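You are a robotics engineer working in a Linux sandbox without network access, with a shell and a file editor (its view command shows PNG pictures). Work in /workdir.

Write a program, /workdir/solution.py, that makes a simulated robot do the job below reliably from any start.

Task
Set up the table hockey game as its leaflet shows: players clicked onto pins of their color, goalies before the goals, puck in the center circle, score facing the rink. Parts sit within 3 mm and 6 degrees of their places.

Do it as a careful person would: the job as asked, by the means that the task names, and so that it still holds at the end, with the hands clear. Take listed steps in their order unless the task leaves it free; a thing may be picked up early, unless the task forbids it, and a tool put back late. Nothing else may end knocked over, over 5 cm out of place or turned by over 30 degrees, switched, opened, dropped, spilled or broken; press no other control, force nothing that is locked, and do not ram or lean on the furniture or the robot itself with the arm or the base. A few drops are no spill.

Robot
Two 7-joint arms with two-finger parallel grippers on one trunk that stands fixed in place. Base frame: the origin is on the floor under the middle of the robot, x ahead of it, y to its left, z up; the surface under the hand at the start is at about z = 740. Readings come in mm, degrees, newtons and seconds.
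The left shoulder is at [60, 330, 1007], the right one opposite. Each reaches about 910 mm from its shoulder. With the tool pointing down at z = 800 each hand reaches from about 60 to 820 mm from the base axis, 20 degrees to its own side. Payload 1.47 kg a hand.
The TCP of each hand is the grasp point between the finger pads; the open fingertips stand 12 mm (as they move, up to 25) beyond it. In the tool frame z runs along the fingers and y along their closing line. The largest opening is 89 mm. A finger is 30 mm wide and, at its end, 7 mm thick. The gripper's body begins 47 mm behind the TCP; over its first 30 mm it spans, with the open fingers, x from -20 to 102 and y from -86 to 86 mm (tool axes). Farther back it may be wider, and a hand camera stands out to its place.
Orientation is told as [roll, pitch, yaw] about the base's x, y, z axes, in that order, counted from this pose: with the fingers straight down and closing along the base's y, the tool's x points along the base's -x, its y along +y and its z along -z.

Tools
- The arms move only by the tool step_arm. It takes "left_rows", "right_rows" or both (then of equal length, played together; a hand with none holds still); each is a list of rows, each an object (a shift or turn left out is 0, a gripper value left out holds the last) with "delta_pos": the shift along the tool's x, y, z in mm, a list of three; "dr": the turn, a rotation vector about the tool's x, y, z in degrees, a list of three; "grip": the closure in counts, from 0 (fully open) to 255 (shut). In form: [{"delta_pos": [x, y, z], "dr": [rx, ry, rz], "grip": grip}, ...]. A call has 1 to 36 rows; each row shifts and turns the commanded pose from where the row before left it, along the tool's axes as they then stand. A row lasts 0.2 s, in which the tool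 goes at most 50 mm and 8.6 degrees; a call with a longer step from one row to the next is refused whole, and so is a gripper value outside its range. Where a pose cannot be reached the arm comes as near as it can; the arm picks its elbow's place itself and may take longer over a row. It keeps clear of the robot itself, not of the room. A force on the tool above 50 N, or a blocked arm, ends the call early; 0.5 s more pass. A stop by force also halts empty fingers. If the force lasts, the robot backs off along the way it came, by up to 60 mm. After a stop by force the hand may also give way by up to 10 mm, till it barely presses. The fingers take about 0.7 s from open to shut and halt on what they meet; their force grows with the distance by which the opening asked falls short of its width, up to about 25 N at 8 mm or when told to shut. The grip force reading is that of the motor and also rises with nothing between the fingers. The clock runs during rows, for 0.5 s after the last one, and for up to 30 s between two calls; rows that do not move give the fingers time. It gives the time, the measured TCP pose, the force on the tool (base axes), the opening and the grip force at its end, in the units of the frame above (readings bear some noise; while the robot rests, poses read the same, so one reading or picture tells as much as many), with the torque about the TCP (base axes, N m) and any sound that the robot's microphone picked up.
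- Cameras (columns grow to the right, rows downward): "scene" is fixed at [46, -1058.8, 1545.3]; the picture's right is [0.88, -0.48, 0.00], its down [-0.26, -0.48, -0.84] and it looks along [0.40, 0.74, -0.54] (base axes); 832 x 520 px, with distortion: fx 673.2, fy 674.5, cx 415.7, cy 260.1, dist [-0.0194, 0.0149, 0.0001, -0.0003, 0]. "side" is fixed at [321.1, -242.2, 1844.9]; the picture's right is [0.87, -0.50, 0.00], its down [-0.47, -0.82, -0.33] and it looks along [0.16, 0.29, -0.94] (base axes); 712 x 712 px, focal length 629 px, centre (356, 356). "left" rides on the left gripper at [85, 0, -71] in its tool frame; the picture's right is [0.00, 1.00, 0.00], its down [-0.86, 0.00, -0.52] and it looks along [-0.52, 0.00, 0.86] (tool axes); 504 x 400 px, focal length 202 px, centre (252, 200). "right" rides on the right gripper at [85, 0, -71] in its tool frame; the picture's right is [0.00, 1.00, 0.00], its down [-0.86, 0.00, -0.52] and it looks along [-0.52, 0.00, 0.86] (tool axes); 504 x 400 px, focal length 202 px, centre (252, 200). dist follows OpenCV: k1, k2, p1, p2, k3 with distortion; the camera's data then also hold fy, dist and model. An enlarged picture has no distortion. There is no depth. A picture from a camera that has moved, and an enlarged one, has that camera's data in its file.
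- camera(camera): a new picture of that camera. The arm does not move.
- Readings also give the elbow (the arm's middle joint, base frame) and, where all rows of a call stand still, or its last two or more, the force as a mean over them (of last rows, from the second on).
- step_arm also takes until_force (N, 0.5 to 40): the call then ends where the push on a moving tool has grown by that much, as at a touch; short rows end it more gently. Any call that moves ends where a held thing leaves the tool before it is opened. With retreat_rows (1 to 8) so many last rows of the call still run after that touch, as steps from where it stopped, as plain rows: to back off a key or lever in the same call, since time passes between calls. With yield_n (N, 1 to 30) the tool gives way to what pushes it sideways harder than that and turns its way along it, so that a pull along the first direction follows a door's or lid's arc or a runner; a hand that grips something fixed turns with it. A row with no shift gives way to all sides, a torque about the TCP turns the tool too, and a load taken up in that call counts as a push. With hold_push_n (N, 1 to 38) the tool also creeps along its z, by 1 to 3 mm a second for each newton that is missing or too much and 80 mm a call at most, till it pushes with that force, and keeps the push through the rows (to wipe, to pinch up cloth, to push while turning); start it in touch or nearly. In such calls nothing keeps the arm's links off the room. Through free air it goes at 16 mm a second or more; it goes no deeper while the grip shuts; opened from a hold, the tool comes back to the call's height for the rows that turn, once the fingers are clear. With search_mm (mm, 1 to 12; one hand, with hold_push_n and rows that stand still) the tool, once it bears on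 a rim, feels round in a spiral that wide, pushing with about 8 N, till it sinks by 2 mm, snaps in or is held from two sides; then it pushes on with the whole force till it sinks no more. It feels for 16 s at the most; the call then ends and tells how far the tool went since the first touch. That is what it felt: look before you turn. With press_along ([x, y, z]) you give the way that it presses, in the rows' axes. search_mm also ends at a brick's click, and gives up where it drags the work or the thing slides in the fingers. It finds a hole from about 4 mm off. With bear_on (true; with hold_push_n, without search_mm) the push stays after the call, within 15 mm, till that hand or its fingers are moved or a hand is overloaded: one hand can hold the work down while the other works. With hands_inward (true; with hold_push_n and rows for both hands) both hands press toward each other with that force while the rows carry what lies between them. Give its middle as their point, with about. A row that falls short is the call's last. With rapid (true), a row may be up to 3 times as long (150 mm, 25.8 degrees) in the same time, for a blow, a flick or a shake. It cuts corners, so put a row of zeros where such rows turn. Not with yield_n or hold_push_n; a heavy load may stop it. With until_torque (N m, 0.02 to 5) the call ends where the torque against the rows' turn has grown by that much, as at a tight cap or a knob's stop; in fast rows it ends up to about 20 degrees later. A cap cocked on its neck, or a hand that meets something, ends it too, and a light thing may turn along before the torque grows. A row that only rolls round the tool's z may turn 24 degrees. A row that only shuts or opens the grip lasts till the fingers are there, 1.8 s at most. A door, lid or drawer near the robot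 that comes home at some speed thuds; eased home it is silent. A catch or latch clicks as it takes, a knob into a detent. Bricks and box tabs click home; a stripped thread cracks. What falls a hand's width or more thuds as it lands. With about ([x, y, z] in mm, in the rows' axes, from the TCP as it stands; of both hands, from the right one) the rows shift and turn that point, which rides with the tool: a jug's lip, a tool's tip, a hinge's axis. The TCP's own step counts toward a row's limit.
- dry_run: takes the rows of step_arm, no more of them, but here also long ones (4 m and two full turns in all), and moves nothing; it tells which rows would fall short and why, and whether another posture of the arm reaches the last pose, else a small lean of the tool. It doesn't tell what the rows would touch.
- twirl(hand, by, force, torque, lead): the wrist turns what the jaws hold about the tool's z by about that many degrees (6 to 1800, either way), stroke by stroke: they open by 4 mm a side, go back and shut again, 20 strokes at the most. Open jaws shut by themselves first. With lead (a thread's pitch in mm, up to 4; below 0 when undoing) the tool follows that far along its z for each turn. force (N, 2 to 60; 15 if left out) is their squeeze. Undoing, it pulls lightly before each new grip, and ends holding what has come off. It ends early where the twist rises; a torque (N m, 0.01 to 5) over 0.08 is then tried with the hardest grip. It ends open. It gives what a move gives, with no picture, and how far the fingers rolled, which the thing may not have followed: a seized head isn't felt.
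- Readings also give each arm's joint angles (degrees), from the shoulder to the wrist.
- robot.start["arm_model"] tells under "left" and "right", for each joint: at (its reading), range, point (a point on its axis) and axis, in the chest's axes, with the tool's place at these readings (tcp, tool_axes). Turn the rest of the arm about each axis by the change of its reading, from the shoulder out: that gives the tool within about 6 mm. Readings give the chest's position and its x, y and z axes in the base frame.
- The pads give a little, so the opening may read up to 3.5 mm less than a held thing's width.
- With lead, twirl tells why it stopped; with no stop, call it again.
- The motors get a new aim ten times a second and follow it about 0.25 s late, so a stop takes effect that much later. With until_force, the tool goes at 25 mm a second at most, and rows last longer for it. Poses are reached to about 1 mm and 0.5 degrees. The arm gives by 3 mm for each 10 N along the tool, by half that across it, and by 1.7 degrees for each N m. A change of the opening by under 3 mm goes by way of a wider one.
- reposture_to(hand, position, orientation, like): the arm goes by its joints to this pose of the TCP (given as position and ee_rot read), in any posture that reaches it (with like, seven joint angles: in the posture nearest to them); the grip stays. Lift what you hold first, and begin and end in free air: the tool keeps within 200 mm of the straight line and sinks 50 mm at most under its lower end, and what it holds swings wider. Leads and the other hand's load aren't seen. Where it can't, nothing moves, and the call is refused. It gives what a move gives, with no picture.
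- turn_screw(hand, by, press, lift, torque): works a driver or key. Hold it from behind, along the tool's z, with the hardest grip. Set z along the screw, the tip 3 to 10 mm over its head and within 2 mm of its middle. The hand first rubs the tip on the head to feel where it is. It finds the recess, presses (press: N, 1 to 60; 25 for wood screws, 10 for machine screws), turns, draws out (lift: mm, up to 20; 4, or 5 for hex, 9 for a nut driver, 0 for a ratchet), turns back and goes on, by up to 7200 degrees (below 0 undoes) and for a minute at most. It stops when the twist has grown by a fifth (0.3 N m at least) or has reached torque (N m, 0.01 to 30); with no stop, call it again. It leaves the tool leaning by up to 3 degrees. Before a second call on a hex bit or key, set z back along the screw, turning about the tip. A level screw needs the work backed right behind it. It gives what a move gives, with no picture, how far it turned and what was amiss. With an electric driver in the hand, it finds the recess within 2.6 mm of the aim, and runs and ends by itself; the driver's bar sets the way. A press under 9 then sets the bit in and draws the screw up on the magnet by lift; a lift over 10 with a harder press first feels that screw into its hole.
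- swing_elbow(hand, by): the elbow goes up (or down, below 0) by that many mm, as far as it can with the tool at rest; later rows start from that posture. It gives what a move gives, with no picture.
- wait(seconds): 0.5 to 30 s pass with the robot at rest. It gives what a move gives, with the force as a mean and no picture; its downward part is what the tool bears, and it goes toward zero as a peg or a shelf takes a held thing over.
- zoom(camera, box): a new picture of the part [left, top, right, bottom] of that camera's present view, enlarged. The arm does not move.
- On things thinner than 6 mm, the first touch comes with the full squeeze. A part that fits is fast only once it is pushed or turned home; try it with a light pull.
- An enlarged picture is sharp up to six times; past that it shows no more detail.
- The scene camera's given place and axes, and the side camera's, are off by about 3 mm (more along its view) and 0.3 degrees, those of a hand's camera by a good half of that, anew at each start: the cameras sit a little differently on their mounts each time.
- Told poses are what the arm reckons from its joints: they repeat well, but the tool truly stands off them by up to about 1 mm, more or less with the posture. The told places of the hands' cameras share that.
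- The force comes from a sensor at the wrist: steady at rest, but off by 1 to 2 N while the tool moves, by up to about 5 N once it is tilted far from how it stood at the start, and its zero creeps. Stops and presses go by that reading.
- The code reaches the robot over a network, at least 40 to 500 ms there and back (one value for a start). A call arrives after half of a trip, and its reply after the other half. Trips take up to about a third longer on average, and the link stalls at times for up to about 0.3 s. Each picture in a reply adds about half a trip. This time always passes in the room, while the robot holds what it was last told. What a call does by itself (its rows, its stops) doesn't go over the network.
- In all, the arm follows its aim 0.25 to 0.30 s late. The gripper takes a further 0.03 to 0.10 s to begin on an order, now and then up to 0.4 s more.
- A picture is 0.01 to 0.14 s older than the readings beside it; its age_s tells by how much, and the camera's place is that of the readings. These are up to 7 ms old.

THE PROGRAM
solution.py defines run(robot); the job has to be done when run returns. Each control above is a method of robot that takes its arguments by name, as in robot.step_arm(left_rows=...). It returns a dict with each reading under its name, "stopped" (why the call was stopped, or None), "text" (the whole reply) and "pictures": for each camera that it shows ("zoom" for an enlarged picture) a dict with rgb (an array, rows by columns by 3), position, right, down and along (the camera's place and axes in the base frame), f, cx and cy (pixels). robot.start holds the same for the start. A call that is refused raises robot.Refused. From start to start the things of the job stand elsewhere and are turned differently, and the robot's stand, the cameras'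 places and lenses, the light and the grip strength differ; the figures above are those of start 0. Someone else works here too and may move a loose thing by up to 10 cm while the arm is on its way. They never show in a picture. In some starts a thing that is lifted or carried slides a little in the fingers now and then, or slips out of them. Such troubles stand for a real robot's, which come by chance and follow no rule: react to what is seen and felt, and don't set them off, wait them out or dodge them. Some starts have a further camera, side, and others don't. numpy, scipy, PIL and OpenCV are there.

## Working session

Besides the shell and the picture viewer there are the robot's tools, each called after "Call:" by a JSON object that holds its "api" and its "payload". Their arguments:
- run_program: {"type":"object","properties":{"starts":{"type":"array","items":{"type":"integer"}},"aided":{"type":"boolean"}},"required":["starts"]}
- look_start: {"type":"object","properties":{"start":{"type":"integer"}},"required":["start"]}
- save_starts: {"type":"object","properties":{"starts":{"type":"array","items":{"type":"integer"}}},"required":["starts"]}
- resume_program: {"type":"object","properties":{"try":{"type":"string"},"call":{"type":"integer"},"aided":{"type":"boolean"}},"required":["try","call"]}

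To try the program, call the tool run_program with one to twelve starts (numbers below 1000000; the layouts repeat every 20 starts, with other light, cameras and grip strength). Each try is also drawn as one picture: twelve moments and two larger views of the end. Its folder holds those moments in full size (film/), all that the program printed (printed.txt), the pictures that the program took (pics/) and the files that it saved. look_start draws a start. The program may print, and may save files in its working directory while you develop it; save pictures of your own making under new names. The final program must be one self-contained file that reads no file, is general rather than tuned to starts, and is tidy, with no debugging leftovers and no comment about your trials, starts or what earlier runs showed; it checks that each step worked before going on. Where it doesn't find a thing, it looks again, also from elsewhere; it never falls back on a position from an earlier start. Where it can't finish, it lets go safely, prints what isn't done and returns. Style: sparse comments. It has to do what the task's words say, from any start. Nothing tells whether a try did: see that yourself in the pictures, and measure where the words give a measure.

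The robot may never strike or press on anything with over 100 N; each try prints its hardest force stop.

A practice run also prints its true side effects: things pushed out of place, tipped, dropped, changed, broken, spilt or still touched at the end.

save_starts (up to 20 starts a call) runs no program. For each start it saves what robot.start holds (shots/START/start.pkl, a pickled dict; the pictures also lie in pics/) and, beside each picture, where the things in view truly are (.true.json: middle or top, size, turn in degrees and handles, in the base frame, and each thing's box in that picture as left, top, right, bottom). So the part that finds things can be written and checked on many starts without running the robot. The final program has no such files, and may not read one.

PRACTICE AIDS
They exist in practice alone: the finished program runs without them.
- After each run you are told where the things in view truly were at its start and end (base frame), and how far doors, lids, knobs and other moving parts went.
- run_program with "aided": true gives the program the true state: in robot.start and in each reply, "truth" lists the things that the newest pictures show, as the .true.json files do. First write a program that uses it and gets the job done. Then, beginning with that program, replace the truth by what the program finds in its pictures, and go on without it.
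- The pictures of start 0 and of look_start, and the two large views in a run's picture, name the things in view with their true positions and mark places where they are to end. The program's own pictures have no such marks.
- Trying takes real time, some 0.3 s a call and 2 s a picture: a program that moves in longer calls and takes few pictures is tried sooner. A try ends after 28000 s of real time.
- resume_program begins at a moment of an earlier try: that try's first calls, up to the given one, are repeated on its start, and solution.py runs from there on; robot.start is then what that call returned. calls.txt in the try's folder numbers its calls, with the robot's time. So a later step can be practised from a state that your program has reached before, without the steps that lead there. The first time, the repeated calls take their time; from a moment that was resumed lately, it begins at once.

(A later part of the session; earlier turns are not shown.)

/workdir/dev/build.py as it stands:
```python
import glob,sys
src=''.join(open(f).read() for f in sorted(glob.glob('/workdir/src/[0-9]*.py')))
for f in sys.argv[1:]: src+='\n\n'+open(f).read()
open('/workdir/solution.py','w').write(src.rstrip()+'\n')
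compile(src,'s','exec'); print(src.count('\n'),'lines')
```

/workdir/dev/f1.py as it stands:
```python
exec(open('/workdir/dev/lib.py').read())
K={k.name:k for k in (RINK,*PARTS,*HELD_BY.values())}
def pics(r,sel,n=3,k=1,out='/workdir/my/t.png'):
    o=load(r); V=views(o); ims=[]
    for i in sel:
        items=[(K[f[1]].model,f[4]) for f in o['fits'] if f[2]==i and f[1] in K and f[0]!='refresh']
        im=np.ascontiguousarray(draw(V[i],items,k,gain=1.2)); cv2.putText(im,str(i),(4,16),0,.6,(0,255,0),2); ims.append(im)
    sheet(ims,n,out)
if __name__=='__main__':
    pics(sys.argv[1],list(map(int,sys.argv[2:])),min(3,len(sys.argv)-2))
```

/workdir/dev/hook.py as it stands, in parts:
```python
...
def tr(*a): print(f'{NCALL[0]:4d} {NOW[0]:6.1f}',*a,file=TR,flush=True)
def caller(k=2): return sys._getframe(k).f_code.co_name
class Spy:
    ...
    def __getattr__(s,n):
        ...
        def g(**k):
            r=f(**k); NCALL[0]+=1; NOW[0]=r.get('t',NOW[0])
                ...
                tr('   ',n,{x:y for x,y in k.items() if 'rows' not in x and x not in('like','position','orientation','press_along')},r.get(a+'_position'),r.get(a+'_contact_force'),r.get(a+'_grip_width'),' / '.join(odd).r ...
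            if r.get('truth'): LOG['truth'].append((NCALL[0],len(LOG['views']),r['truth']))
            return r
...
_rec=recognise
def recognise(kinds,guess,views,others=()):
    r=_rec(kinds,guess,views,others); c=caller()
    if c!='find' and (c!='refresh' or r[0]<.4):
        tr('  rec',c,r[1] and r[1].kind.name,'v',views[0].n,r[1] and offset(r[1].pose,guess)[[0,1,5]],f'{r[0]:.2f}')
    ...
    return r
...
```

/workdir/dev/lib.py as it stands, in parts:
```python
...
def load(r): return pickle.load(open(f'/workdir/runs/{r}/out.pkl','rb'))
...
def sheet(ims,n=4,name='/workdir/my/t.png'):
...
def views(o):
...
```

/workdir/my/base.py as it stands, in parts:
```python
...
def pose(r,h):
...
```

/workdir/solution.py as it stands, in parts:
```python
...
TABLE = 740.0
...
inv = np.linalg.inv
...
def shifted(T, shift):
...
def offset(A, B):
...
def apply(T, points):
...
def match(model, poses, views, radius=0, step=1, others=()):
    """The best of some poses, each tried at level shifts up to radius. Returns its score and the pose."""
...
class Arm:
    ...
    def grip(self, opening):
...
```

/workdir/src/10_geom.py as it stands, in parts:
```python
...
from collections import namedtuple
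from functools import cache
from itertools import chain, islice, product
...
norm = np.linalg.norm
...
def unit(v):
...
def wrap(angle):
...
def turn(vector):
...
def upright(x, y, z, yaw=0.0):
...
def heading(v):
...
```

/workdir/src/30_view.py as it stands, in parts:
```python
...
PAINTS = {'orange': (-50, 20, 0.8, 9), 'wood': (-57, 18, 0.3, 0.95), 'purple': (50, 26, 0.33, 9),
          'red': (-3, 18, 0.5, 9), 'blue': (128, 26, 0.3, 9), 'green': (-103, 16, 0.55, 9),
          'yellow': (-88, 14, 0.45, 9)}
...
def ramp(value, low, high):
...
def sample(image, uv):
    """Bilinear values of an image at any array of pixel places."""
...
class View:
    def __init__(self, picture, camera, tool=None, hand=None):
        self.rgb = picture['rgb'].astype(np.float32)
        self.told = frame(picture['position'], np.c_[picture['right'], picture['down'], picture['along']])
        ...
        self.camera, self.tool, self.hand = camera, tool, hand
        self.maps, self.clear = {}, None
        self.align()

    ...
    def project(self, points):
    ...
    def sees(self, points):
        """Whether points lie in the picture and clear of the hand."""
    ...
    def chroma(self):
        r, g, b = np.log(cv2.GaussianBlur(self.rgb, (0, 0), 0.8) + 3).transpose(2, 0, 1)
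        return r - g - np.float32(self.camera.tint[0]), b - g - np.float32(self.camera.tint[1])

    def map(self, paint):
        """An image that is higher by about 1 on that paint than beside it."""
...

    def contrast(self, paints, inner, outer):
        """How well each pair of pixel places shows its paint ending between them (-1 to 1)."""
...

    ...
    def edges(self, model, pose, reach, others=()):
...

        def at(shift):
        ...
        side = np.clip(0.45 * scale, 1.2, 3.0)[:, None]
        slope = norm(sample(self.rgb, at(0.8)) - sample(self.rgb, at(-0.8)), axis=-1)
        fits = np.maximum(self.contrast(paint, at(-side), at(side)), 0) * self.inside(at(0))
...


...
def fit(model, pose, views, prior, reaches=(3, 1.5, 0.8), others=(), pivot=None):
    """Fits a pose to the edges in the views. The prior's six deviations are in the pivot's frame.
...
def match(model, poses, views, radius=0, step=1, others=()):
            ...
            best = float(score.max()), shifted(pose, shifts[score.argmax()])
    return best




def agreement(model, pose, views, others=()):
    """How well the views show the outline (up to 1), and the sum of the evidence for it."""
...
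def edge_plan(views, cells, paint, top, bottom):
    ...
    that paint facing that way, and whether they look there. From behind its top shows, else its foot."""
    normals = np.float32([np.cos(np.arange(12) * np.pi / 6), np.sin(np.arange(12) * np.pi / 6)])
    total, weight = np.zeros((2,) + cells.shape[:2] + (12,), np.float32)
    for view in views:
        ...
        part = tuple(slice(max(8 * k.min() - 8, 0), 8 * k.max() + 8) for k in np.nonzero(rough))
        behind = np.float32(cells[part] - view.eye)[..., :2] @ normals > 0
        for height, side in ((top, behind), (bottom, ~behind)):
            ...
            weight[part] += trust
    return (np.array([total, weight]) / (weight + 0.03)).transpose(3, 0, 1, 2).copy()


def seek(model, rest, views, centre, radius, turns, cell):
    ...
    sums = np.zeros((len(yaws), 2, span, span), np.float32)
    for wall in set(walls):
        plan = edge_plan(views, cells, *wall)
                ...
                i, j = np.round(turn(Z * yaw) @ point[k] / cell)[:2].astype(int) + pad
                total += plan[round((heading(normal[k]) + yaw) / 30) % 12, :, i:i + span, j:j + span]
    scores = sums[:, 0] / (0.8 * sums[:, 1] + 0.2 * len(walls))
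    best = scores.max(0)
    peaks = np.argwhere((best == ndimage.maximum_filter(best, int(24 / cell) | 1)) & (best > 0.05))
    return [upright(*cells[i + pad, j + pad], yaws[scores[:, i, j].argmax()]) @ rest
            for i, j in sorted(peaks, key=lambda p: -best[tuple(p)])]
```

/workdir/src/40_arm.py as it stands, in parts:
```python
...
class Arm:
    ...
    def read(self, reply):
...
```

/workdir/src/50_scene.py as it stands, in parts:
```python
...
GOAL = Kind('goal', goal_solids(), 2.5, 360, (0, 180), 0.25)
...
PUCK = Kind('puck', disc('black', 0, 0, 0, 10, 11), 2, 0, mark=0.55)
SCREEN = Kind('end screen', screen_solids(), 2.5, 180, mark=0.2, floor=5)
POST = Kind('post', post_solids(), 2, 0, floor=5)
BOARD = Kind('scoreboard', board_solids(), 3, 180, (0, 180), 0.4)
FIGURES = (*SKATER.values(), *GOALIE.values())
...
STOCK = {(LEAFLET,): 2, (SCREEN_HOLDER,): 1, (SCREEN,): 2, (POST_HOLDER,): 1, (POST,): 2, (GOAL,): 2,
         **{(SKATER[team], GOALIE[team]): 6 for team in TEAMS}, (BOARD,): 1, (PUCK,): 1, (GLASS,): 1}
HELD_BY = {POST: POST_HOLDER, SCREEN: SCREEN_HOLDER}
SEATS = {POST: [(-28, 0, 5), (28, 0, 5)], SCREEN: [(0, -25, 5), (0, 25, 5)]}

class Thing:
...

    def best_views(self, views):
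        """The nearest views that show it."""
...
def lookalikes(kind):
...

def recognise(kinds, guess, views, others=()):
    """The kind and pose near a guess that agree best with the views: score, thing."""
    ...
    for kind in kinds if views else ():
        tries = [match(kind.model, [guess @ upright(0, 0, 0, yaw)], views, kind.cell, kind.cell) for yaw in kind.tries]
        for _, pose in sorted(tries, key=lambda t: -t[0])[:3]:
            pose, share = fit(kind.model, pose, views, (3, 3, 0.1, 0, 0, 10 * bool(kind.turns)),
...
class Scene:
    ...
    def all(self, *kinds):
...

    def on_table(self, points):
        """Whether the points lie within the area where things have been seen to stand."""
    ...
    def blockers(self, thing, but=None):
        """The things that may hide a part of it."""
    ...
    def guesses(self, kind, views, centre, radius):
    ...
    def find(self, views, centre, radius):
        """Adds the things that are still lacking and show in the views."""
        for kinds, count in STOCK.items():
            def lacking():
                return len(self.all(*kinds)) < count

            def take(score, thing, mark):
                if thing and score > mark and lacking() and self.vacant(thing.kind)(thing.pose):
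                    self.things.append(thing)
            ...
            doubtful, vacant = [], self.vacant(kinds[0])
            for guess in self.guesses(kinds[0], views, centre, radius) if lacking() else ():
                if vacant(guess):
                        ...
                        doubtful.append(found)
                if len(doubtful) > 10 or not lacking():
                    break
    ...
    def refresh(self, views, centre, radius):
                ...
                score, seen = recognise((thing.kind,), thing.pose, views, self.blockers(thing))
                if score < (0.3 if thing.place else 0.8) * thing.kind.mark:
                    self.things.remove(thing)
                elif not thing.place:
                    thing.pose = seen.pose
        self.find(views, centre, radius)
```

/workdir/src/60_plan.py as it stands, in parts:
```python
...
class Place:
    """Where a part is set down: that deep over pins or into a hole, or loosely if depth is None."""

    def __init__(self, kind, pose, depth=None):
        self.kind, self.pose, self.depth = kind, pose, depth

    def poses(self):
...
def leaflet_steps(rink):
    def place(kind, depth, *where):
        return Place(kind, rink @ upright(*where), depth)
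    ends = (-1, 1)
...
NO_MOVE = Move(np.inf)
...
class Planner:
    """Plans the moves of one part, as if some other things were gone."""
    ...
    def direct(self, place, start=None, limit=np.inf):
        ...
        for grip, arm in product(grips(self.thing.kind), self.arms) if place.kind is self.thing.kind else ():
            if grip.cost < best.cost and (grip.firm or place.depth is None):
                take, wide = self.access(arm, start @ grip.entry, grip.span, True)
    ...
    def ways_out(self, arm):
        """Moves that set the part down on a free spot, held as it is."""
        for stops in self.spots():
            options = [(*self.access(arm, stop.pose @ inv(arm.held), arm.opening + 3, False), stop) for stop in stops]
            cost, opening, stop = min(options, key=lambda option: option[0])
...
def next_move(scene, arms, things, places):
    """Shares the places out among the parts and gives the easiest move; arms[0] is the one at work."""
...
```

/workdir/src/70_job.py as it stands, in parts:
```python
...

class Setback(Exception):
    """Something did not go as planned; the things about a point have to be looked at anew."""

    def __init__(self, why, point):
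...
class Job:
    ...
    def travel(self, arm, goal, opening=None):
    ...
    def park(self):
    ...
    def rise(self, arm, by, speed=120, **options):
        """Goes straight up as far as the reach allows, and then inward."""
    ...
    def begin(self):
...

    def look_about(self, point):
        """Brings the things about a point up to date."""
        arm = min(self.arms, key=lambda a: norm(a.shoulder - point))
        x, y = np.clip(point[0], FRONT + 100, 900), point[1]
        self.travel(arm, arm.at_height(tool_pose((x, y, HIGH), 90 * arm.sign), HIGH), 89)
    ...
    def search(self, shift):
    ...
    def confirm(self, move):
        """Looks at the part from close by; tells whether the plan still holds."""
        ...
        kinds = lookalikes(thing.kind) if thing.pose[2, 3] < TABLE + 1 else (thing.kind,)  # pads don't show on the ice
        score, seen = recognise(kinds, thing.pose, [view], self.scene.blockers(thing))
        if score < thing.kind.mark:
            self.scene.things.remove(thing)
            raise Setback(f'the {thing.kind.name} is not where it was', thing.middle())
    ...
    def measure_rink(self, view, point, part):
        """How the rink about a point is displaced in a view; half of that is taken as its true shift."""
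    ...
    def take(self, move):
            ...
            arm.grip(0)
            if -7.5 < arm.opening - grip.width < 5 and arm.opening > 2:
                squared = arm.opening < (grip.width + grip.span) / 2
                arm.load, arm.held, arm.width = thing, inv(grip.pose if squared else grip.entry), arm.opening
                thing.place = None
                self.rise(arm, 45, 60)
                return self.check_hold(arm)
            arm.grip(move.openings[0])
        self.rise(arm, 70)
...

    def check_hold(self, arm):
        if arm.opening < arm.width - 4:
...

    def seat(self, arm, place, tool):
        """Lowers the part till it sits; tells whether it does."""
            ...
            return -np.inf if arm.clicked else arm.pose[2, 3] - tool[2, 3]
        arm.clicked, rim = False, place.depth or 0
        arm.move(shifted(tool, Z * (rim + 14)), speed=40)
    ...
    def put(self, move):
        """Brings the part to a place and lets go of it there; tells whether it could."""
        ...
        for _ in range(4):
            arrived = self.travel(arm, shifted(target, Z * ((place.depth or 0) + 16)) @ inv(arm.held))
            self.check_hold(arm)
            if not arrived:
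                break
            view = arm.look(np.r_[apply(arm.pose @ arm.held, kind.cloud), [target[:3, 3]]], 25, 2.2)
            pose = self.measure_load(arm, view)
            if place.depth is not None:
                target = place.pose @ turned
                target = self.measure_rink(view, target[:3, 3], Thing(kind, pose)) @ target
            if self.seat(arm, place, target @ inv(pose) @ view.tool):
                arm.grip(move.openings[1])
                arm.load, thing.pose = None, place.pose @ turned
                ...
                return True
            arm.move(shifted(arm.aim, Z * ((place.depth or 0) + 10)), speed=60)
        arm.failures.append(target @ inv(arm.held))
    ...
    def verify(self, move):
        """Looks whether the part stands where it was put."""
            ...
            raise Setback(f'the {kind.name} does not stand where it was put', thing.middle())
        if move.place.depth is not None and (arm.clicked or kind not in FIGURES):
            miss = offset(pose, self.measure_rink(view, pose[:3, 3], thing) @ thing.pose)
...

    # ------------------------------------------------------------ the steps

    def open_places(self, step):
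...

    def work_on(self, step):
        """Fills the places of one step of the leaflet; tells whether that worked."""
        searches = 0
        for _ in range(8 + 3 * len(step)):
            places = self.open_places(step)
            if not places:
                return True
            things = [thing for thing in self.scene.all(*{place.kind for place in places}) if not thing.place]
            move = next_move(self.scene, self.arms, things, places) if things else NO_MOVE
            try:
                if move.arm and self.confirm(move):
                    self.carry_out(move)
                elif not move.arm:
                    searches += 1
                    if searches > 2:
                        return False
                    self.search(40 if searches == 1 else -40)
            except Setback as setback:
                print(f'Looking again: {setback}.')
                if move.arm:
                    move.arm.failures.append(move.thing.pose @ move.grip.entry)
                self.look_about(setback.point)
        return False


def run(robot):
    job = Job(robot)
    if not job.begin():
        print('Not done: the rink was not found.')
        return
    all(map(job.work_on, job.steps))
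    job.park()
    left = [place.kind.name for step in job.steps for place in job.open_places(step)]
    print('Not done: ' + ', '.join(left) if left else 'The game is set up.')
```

```bash
cd /workdir && python3 - <<'E'
p='src/30_view.py'; s=open(p).read()
s=s.replace("self.rgb = picture['rgb'].astype(np.float32)","self.rgb = picture['rgb']")
s=s.replace("self.maps, self.clear = {}, None","self.clear = None")
s=s.replace("cv2.GaussianBlur(self.rgb, (0, 0), 0.8)","cv2.GaussianBlur(np.float32(self.rgb), (0, 0), 0.8)")
a=s.index("    def map(self"); b=s.index("    def contrast")
s=s[:a]+'''    @lru_cache(45)
    def map(self, paint):
        """An image that is higher by about 1 on that paint than beside it."""
        if paint not in PAINTS:
            grey = np.float32((np.minimum if paint == 'white' else np.maximum).reduce(cv2.split(self.rgb)))
            return np.log2(cv2.GaussianBlur(grey, (0, 0), 0.6) + 4) * (-2.6 if paint == 'black' else 2.6)
        hue, spread, low, high = PAINTS[paint]
        strength, angle = cv2.cartToPolar(*self.chroma(), angleInDegrees=True)
        found = np.exp(-0.5 * np.square(np.square(wrap(angle - hue) / spread)))
        return found * ramp(strength, 0.65 * low, 1.2 * low) * ramp(-strength, -1.2 * high, -0.85 * high)

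'''+s[b:]
s=s.replace("        slope = norm(sample(self.rgb, at(0.8)) - sample(self.rgb, at(-0.8)), axis=-1)","        slope = norm(np.subtract(*sample(np.float32(self.rgb), np.array([at(0.8), at(-0.8)]))), axis=-1)")
s=s.replace("    for wall in set(walls):","    for wall in sorted(set(walls)):")
s=s.replace("    return (np.array([total, weight]) / (weight + 0.03)).transpose(3, 0, 1, 2).copy()","    sums /= weight + 0.03\n    return sums.transpose(3, 0, 1, 2).copy()")
s=s.replace("    total, weight = np.zeros((2,) + cells.shape[:2] + (12,), np.float32)","    total, weight = sums = np.zeros((2,) + cells.shape[:2] + (12,), np.float32)")
s=s.replace("    return best\n\n\n\n\ndef","    return best\n\n\ndef")
open(p,'w').write(s)
p='src/10_geom.py'; s=open(p).read()
s=s.replace("from functools import cache","from functools import cache, lru_cache")
open(p,'w').write(s)
E
python3 dev/m1.py 021_start35
```

```text
import (96, 96)
views 36 (135, 135)
 seek 7 (265, 168) 1.3
 seek 3 (289, 232) 1.1
 seek 3 (289, 198) 1.0
 seek 2.5 (390, 198) 2.2
 seek 2.5 (390, 216) 9.3
 seek 2.5 (390, 205) 9.7
 seek 3 (390, 246) 2.1
 seek 2 (390, 201) 1.6
 seek 3 (390, 230) 0.4
find (390, 230) 27 37.815388928000004
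0.009891537238715485
```

```bash
cd /workdir && python3 - <<'E'
p='src/30_view.py'; s=open(p).read()
s=s.replace("""    scores = sums[:, 0] / (0.8 * sums[:, 1] + 0.2 * len(walls))
    best = scores.max(0)
""","""    for total, weight in sums:
        total /= 0.8 * weight + 0.2 * len(walls)
    best = sums[:, 0].max(0)
""").replace("yaws[scores[:, i, j].argmax()]","yaws[sums[:, 0, i, j].argmax()]")
s=s.replace("    return sums.transpose(3, 0, 1, 2).copy()","    return sums")
s=s.replace("np.zeros((2,) + cells.shape[:2] + (12,), np.float32)","np.zeros((2, 12) + cells.shape[:2], np.float32)")
a=s.index("        behind = np.float32(cells[part]"); b=s.index("    sums /= weight")
s=s[:a]+'''        behind = np.tensordot(normals, np.float32(cells[part] - view.eye)[..., :2], (0, 2)) > 0
        for height, side in ((top, behind), (bottom, ~behind)):
            spots = cells[part] + Z * height
            fall = -2 * np.array(np.gradient(sample(view.map(paint), view.project(spots))))
            trust = np.float32(view.sees(spots) * unit(spots - view.eye)[..., 2] ** 4)
            for k, normal in enumerate(normals.T):
                total[k][part] += side[k] * trust * (normal[0] * fall[0] + normal[1] * fall[1]).clip(-1, 1)
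                weight[k][part] += side[k] * trust
'''+s[b:]
s=s.replace("plan[round((heading(normal[k]) + yaw) / 30) % 12, :, i:i + span, j:j + span]","plan[:, round((heading(normal[k]) + yaw) / 30) % 12, i:i + span, j:j + span]")
open(p,'w').write(s)
E
python3 dev/m1.py 021_start35; python3 dev/sum.py 021_start33 021_start35 | grep -E '==|SETB|NO|PRESS|\*' | cut -c1-330
```

```text
import (96, 96)
views 36 (134, 134)
 seek 7 (224, 167) 1.4
 seek 3 (256, 189) 1.1
 seek 3 (256, 182) 1.0
 seek 2.5 (302, 233) 3.7
 seek 2.5 (302, 183) 17.4
 seek 2.5 (302, 229) 17.5
 seek 3 (302, 183) 2.4
 seek 2 (302, 183) 3.7
 seek 3 (302, 210) 0.5
find (302, 210) 27 58.561426002
0.009891537238715485
== 021_start33
== 021_start35
153 pskate l c0.2 t0 !repose see[0.7 -0.2 -1.2] 0.84 w23.9 d2 H[-0.6 0.2 -0.2 -0.3 1.4 -0.4] 0.77 R(-1.8,0.3) PRESS ok V(-0.8,0.1,-0.9) 0.83 R(-1.,-0.2)
356 scoreb r c0.0 t0 !repose see[-0.3 0.7 -0.2] 0.36 SETBACK the scoreboard is not where it was (array([ 723.4, - FOUND 27 lacking [] 0s
```

```bash
cd /workdir && python3 - <<'E'
p='src/30_view.py'; s=open(p).read()
a=s.index("        behind = np.tensordot"); b=s.index("    sums /= weight")
s=s[:a]+'''        behind = facing((cells[part] - view.eye).transpose(2, 0, 1)[:2]) > 0
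        for height, side in ((top, behind), (bottom, ~behind)):
            spots = cells[part] + Z * height
            fall = facing(np.gradient(-2 * sample(view.map(paint), view.project(spots))))
            trust = side * np.float32(view.sees(spots) * unit(spots - view.eye)[..., 2] ** 4)
            total[:, part[0], part[1]] += trust * fall.clip(-1, 1, out=fall)
            weight[:, part[0], part[1]] += trust
'''+s[b:]
s=s.replace("""    normals = np.float32([np.cos(np.arange(12) * np.pi / 6), np.sin(np.arange(12) * np.pi / 6)])
""","""    def facing(vectors):
        return np.tensordot(normals, np.float32(vectors), 1)
    normals = np.float32([turn(Z * yaw)[:2, 0] for yaw in range(0, 360, 30)])
""")
open(p,'w').write(s)
E
python3 dev/m1.py 021_start35 | tail -7; grep -h "rec confirm scoreb" runs/02[01]*/trace.txt; python3 - <<'E'
exec(open('/workdir/dev/f1.py').read().split("if __name__")[0])
ims=[]
for r in ('021_start35','021_start33','020_start3','020_start2'):
    o=load(r)
    for f in [f for f in o['fits'] if f[0]=='confirm' and f[1]=='scoreboard'][:2]:
        pics(r,[f[2]],1); ims.append(cv2.imread('/workdir/my/t.png')[...,::-1])
sheet(ims,3)
E
```

```text
 seek 2.5 (313, 188) 23.0
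 seek 2.5 (313, 185) 22.0
 seek 3 (313, 229) 5.0
 seek 2 (313, 203) 3.7
 seek 3 (313, 225) 1.0
find (313, 225) 27 76.196821473
0.009891537238715485
 371  792.1   rec confirm scoreboard v 103 [  -0.3    0.1 -179.8] 0.82
 373  795.0   rec confirm scoreboard v 104 [  0.4  -0.2 180. ] 0.89
 375  797.9   rec confirm scoreboard v 105 [-0.3  0.   0. ] 0.83
 377  778.4   rec confirm scoreboard v 106 [  -1.3    0.  -180. ] 0.89
 381  793.1   rec confirm scoreboard v 107 [   0.8   -1.2 -179.9] 0.74
 383  800.6   rec confirm scoreboard v 108 [-0.8  1.1 -0.1] 0.91
 368  824.0   rec confirm scoreboard v 104 [ 0.5 -0.8  0.1] 0.46
 368  832.8   rec confirm scoreboard v 103 [ -0.1  -0.1 179.9] 0.45
 370  835.5   rec confirm scoreboard v 104 [  0.4   0.2 180. ] 0.47
 372  838.2   rec confirm scoreboard v 105 [-0.1 -0.1  0. ] 0.42
 391  860.1   rec confirm scoreboard v 113 [   0.    -0.5 -179.7] 0.76
 393  867.0   rec confirm scoreboard v 114 [ -0.5   0.  179.8] 0.79
 397  883.2   rec confirm scoreboard v 115 [ 0.6 -0.1  0.2] 0.75
 361  772.4   rec confirm scoreboard v 103 [0.3 0.2 0.4] 0.42
 360  909.3   rec confirm scoreboard v 103 [-0.3  0.7 -0.2] 0.36
 372  933.1   rec confirm scoreboard v 110 [   0.4    0.3 -179.8] 0.63
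 374  935.5   rec confirm scoreboard v 111 [-0.   0.   0.1] 0.63
```

View /workdir/my/t.png

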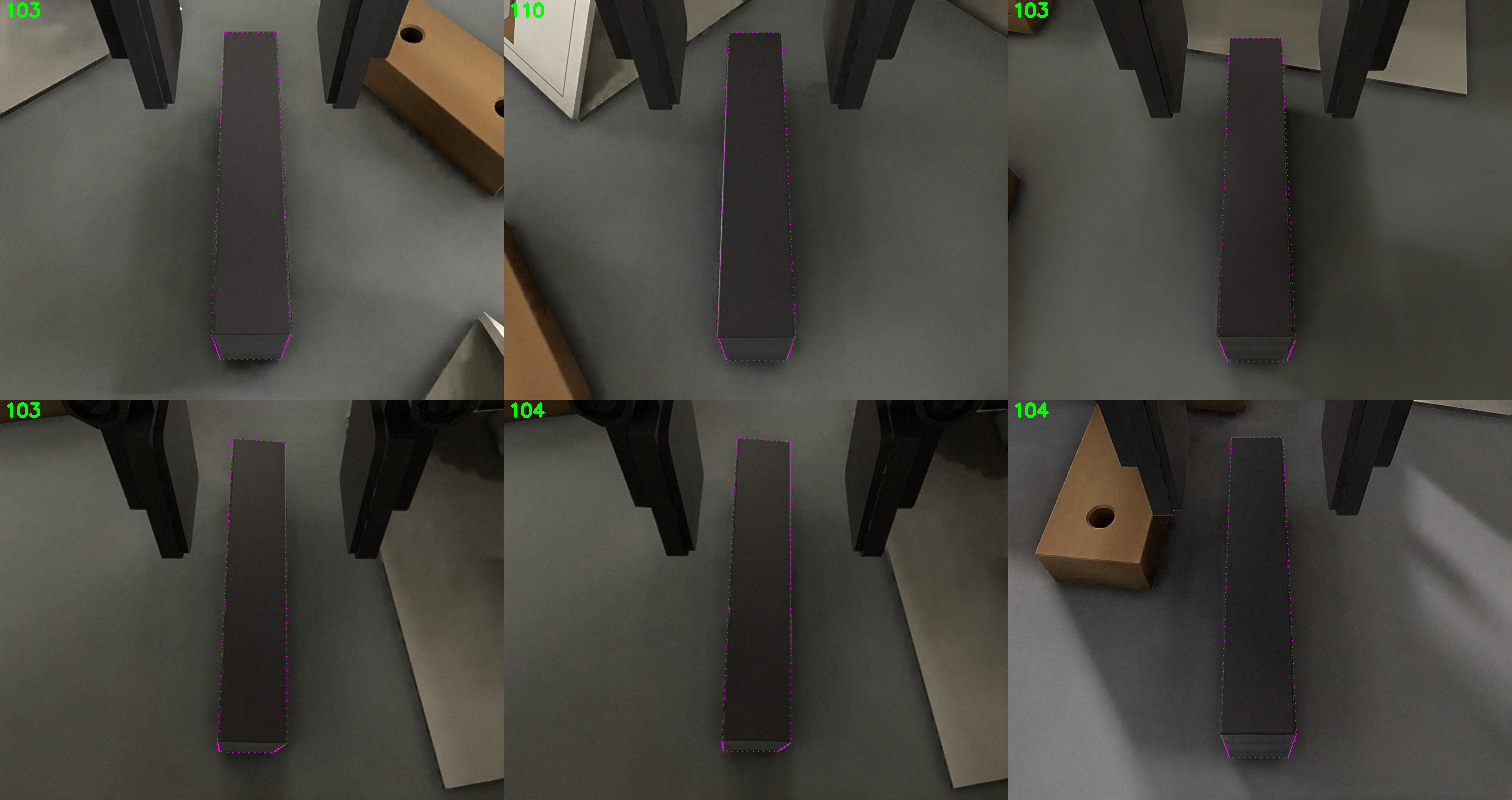

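```bash
cd /workdir && python3 - <<'E'
p='src/30_view.py'; s=open(p).read()
s=s.replace("""    def facing(vectors):
        return np.tensordot(normals, np.float32(vectors), 1)
    normals = np.float32([turn(Z * yaw)[:2, 0] for yaw in range(0, 360, 30)])
""","""    def facing(x, y):
        return np.cos(headings) * np.float32(x) + np.sin(headings) * np.float32(y)
    headings = np.radians(np.arange(0, 360, 30, np.float32))[:, None, None]
""").replace("facing((cells[part] - view.eye).transpose(2, 0, 1)[:2])","facing(*(cells[part] - view.eye).transpose(2, 0, 1)[:2])").replace("facing(np.gradient(","facing(*np.gradient(")
open(p,'w').write(s)
E
python3 dev/m1.py 021_start35 | tail -7; cat > dev/m2.py <<'E'
exec(open('/workdir/dev/lib.py').read())
K={k.name:k for ks in STOCK for k in ks}
S={}
for r in sys.argv[1:]:
    o=load(r); del o['truth']; call,things=o['scenes'][0]; o['views']=[d for d in o['views'] if 'overview' in d['by']][:36]; V=views(o)
    sc=Scene(things[0][1]); sc.things+=[Thing(K[n],p) for n,p in things if n in K]
    for t in sc.things[1:]:
        vs=t.best_views(V); b=sc.blockers(t); a,ev=agreement(t.kind.model,t.pose,vs,b); sh=fit(t.kind.model,t.pose,vs,(.1,.1,.1,0,0,.1),np.array([.35])*t.kind.cell,b)[1]
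        S.setdefault(t.kind.name,[]).append(round(float(min(a,sh+.1)),2))
        if t.kind in (BOARD,GOAL): S.setdefault(t.kind.name+' flip',[]).append(round(float(ev-agreement(t.kind.model,t.pose@upright(0,0,0,180),vs,b)[1]),1))
for k,v in S.items(): print(k,K.get(k) and K[k].mark,sorted(v)[:6],'median',np.median(v))
E
python3 dev/m2.py $(ls runs | grep -E '^0(19|20)_') 021_start33 021_start35
```

```text
 seek 2.5 (308, 188) 10.9
 seek 2.5 (308, 240) 11.6
 seek 3 (308, 226) 2.8
 seek 2 (308, 202) 2.1
 seek 3 (308, 224) 0.7
find (308, 224) 27 45.56381413
0.009891537238715485
leaflet 0.6 [0.78, 0.78, 0.85, 0.85, 0.9, 0.91] median 0.98
screen holder 0.4 [0.59, 0.63, 0.72, 0.72, 0.73, 0.76] median 0.765
end screen 0.2 [0.51, 0.54, 0.55, 0.58, 0.62, 0.63] median 0.6950000000000001
post holder 0.33 [0.41, 0.55, 0.57, 0.6, 0.63, 0.63] median 0.64
post 0.3 [0.59, 0.61, 0.64, 0.64, 0.65, 0.65] median 0.7
goal 0.25 [0.48, 0.51, 0.52, 0.53, 0.54, 0.55] median 0.58
goal flip None [19.3, 29.5, 32.8, 33.4, 33.5, 33.7] median 39.8
purple skater 0.3 [0.41, 0.43, 0.44, 0.44, 0.46, 0.51] median 0.565
purple goalie 0.3 [0.43, 0.5, 0.53, 0.54, 0.56, 0.56] median 0.5700000000000001
orange skater 0.3 [0.46, 0.46, 0.47, 0.48, 0.53, 0.54] median 0.605
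orange goalie 0.3 [0.45, 0.51, 0.54, 0.54, 0.55, 0.57] median 0.59
scoreboard 0.4 [0.53, 0.69, 0.71, 0.73, 0.74, 0.74] median 0.74
scoreboard flip None [0.2, 2.6, 2.7, 2.8, 3.2, 4.9] median 4.9
puck 0.55 [0.67, 0.91, 0.94, 0.94, 0.95, 0.96] median 0.965
glass 0.2 [0.36, 0.38, 0.42, 0.43, 0.44, 0.44] median 0.445
```

```bash
cd /workdir && python3 - <<'E'
def sub(s,a,b):
    assert s.count(a)==1,(s.count(a),a)
    return s.replace(a,b)
p='src/60_plan.py'; s=open(p).read()
s=sub(s,'''    """Where a part is set down: that deep over pins or into a hole, or loosely if depth is None."""

    def __init__(self, kind, pose, depth=None):
        self.kind, self.pose, self.depth = kind, pose, depth
''','''    """Where a part is set down, that deep over pins or into a hole; the leaflet's places are final."""

    def __init__(self, kind, pose, depth=0, final=False):
        self.kind, self.pose, self.depth, self.final = kind, pose, depth, final
''')
s=sub(s,"return Place(kind, rink @ upright(*where), depth)","return Place(kind, rink @ upright(*where), depth, True)")
s=sub(s,"(grip.firm or place.depth is None)","(grip.firm or not place.final)")
s=sub(s,'''        """Moves that set the part down on a free spot, held as it is."""
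        for stops in self.spots():
''','''        """Moves that set the part down as it is held: on a free spot, or where it came from."""
        origin = Place(self.thing.kind, self.thing.pose, SUNK.get(self.thing.kind, 0))
        for stops in chain(islice(self.spots(), 4), [[origin]]):
''')
open(p,'w').write(s)

p='src/50_scene.py'; s=open(p).read()
s=sub(s,"SEATS = {","SUNK = {POST: 21, SCREEN: 12}\nSEATS = {")
s=sub(s,"def recognise(kinds, guess, views, others=()):","def recognise(kinds, guess, views, others=(), turns=None):")
s=sub(s,"        tries = [match(kind.model, [guess @ upright(0, 0, 0, yaw)], views, kind.cell, kind.cell) for yaw in kind.tries]",
"        tries = [match(kind.model, [guess @ upright(0, 0, 0, yaw)], views, kind.cell, kind.cell)\n                 for yaw in turns or kind.tries]")
s=sub(s,'''    def on_table(''','''    def lacking(self, kinds):
        return len(self.all(*kinds)) < STOCK[kinds]

    def on_table(''')
s=sub(s,'''        for kinds, count in STOCK.items():
            def lacking():
                return len(self.all(*kinds)) < count

''','''        for kinds in filter(self.lacking, STOCK):
''')
s=sub(s,"score > mark and lacking() and","score > mark and self.lacking(kinds) and")
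s=sub(s,"self.guesses(kinds[0], views, centre, radius) if lacking() else ():","self.guesses(kinds[0], views, centre, radius):")
s=sub(s,"if len(doubtful) > 10 or not lacking():","if len(doubtful) > 10 or not self.lacking(kinds):")
s=sub(s,'''                if score < (0.3 if thing.place else 0.8) * thing.kind.mark:
                    self.things.remove(thing)
                elif not thing.place:
                    thing.pose = seen.pose
''','''                if score < (0.3 if thing.place else 0.8) * thing.kind.mark:
                    self.things.remove(thing)
                elif not thing.place or (thing.kind not in FIGURES and not thing.stands_at(seen.pose, 1)):
                    thing.pose, thing.place = seen.pose, None
''')
s=sub(s,'''    def best_views(''','''    def stands_at(self, pose, slack=0):
        """Whether a measured pose is its own; only the puck has nothing to guide it."""
        miss = offset(pose, self.pose)
        return norm(miss[:2]) < slack + (2 if self.kind is PUCK else 4) and abs(miss[5]) < 4.5

    def best_views(''')
open(p,'w').write(s)

p='src/70_job.py'; s=open(p).read()
s=sub(s,'''        score, seen = recognise(kinds, thing.pose, [view], self.scene.blockers(thing))
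        if score < thing.kind.mark:
''','''        turns = (0,) if thing.kind is BOARD else None  # nor does the score from above
        score, seen = recognise(kinds, thing.pose, [view], self.scene.blockers(thing), turns)
        if score < 0.65 * thing.kind.mark:
''')
s=sub(s,"arm.load, arm.held, arm.width = thing, inv(grip.pose if squared else grip.entry), arm.opening\n                thing.place = None","arm.load, arm.held, thing.place = thing, inv(grip.pose if squared else grip.entry), None")
a=s.index("    def check_hold"); b=s.index("    def seat")
s=s[:a]+'''    def check_hold(self, arm, moved):
        """Passes on whether a move with a part went through, unless the part is gone."""
        if not moved:
            arm.grip(0)
        if arm.opening < EMPTY:
            thing, arm.load = arm.load, None
            self.scene.things.remove(thing)
            raise Setback(f'the {thing.kind.name} slipped out', arm.pose[:3, 3])
        return moved

'''+s[b:]
s=sub(s,'''                self.rise(arm, 45, 60)
                return self.check_hold(arm)
''','''                return self.check_hold(arm, self.rise(arm, 45, 60))
''')
s=sub(s,"and arm.opening > 2:","and arm.opening > EMPTY:")
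s=sub(s,'''

class Setback''','''EMPTY = 2.5  # shut fingers that are closer than this hold nothing


class Setback''')
s=sub(s,"arm.clicked, rim = False, place.depth or 0","arm.clicked, rim = False, place.depth")
s=sub(s,'''            arrived = self.travel(arm, shifted(target, Z * ((place.depth or 0) + 16)) @ inv(arm.held))
            self.check_hold(arm)
            if not arrived:
                break
''','''            if not self.check_hold(arm, self.travel(arm, shifted(target, Z * (place.depth + 16)) @ inv(arm.held))):
                break
''')
s=sub(s,"            if place.depth is not None:\n                target","            if place.final:\n                target")
s=sub(s,'''            if self.seat(arm, place, target @ inv(pose) @ view.tool):
''','''            if self.check_hold(arm, self.seat(arm, place, target @ inv(pose) @ view.tool)):
''')
s=sub(s,"((place.depth or 0) + 10)","(place.depth + 10)")
a=s.index("        if move.place.depth is not None and"); b=s.index("    # ------------------------------------------------------------ the steps")
s=s[:a]+'''        if move.place.final and (arm.clicked or kind not in FIGURES):
            if thing.stands_at(inv(self.measure_rink(view, pose[:3, 3], thing)) @ pose):
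                thing.place = move.place
                return
        thing.pose = pose

    def let_go(self, arm):
        """Lowers the part on to whatever is under it and leaves it there."""
        arm.move(shifted(arm.aim, Z * (TABLE - arm.aim[2, 3])), speed=20, until_force=3)
        arm.grip(arm.opening + 10)
        self.scene.things.remove(arm.load)
        arm.load = None
        self.rise(arm, 70)

    def carry_out(self, move):
        arm = move.arm
        self.take(move)
        for way in chain([move], Planner(self.scene, self.arms, move.thing).ways_out(arm)):
            if self.put(way):
                return self.verify(way)
        self.let_go(arm)
        raise Setback(f'the {move.thing.kind.name} had to be left', arm.pose[:3, 3])

'''+s[b:]
a=s.index("    def work_on")
s=s[:a]+'''    def work_on(self, step):
        """Fills the places of one step of the leaflet; tells whether that worked."""
        searches = [-40, 40]
        for _ in range(10 + 3 * len(step)):
            places = self.open_places(step)
            if not places:
                return True
            things = [thing for thing in self.scene.all(*{place.kind for place in places}) if not thing.place]
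            lost = searches and any(self.scene.lacking(lookalikes(place.kind)) for place in places)
            move = next_move(self.scene, self.arms, things, places) if things and not lost else NO_MOVE
            if move.arm:
                self.attempt(move)
            elif searches:
                self.search(searches.pop())
            else:
                break
        return False

    def attempt(self, move):
        try:
            if self.confirm(move):
                self.carry_out(move)
        except Setback as setback:
            print(f'Looking again: {setback}.')
            move.arm.failures.append(move.thing.pose @ move.grip.entry)
            self.look_about(setback.point)

    def finish(self):
        """Goes through the steps till a last look over the rink finds all in place."""
        for _ in range(3):
            if not all(map(self.work_on, self.steps)):
                return
            for side in (self.arms[0].sign, self.arms[1].sign):
                self.look_about(apply(self.scene.rink.pose, (-90 * side, 0, 0)), self.arms[side != self.arms[0].sign])
            if not any(map(self.open_places, self.steps)):
                return


def run(robot):
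    job = Job(robot)
    if not job.begin():
        print('Not done: the rink was not found.')
        return
    job.finish()
    job.park()
    left = [place.kind.name for step in job.steps for place in job.open_places(step)]
    print('Not done: ' + ', '.join(left) if left else 'The game is set up.')
'''
s=sub(s,'''    def look_about(self, point):
        """Brings the things about a point up to date."""
        arm = min(self.arms, key=lambda a: norm(a.shoulder - point))
''','''    def look_about(self, point):
        """Brings the things about a point up to date."""
        arm = min(self.arms, key=lambda a: norm(a.shoulder - point) - 150 * (a is self.arms[0]))
''')
s=sub(s,'''            for side in (self.arms[0].sign, self.arms[1].sign):
                self.look_about(apply(self.scene.rink.pose, (-90 * side, 0, 0)), self.arms[side != self.arms[0].sign])
''','''            for end in (self.arms[0].sign, self.arms[1].sign):
                self.look_about(apply(self.scene.rink.pose, (-90 * end, 20, 0)))
''')
open(p,'w').write(s)

p='dev/hook.py'; s=open(p).read()
s=sub(s,"def recognise(kinds,guess,views,others=()):\n    r=_rec(kinds,guess,views,others); c=caller()\n    if c!='find' and (c!='refresh' or r[0]<.4):","def recognise(kinds,guess,views,others=(),turns=None):\n    r=_rec(kinds,guess,views,others,turns); c=caller()\n    if c!='find':")
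s=sub(s,"            if r.get('truth'):","            A=JOB[0] and JOB[0].arms[0]\n            if A and A.load and n=='step_arm' and abs(r[A.side+'_grip_width']-A.opening)>1.5 and not any('grip' in w for w in k[A.side+'_rows']): tr('  OPENING',A.opening,r[A.side+'_grip_width'],r[A.side+'_position'])\n            if r.get('truth'):")
open(p,'w').write(s)
E
sed -i 's/elif t.startswith((.SETBACK.,/elif t.startswith(("OPENING","SETBACK",/; s/m\[4\]==.None./m[4]=="0"/' dev/sum.py; python3 dev/build.py dev/hook.py; python3 -m pyflakes solution.py 2>/dev/null | head
```

```text
1487 lines
```

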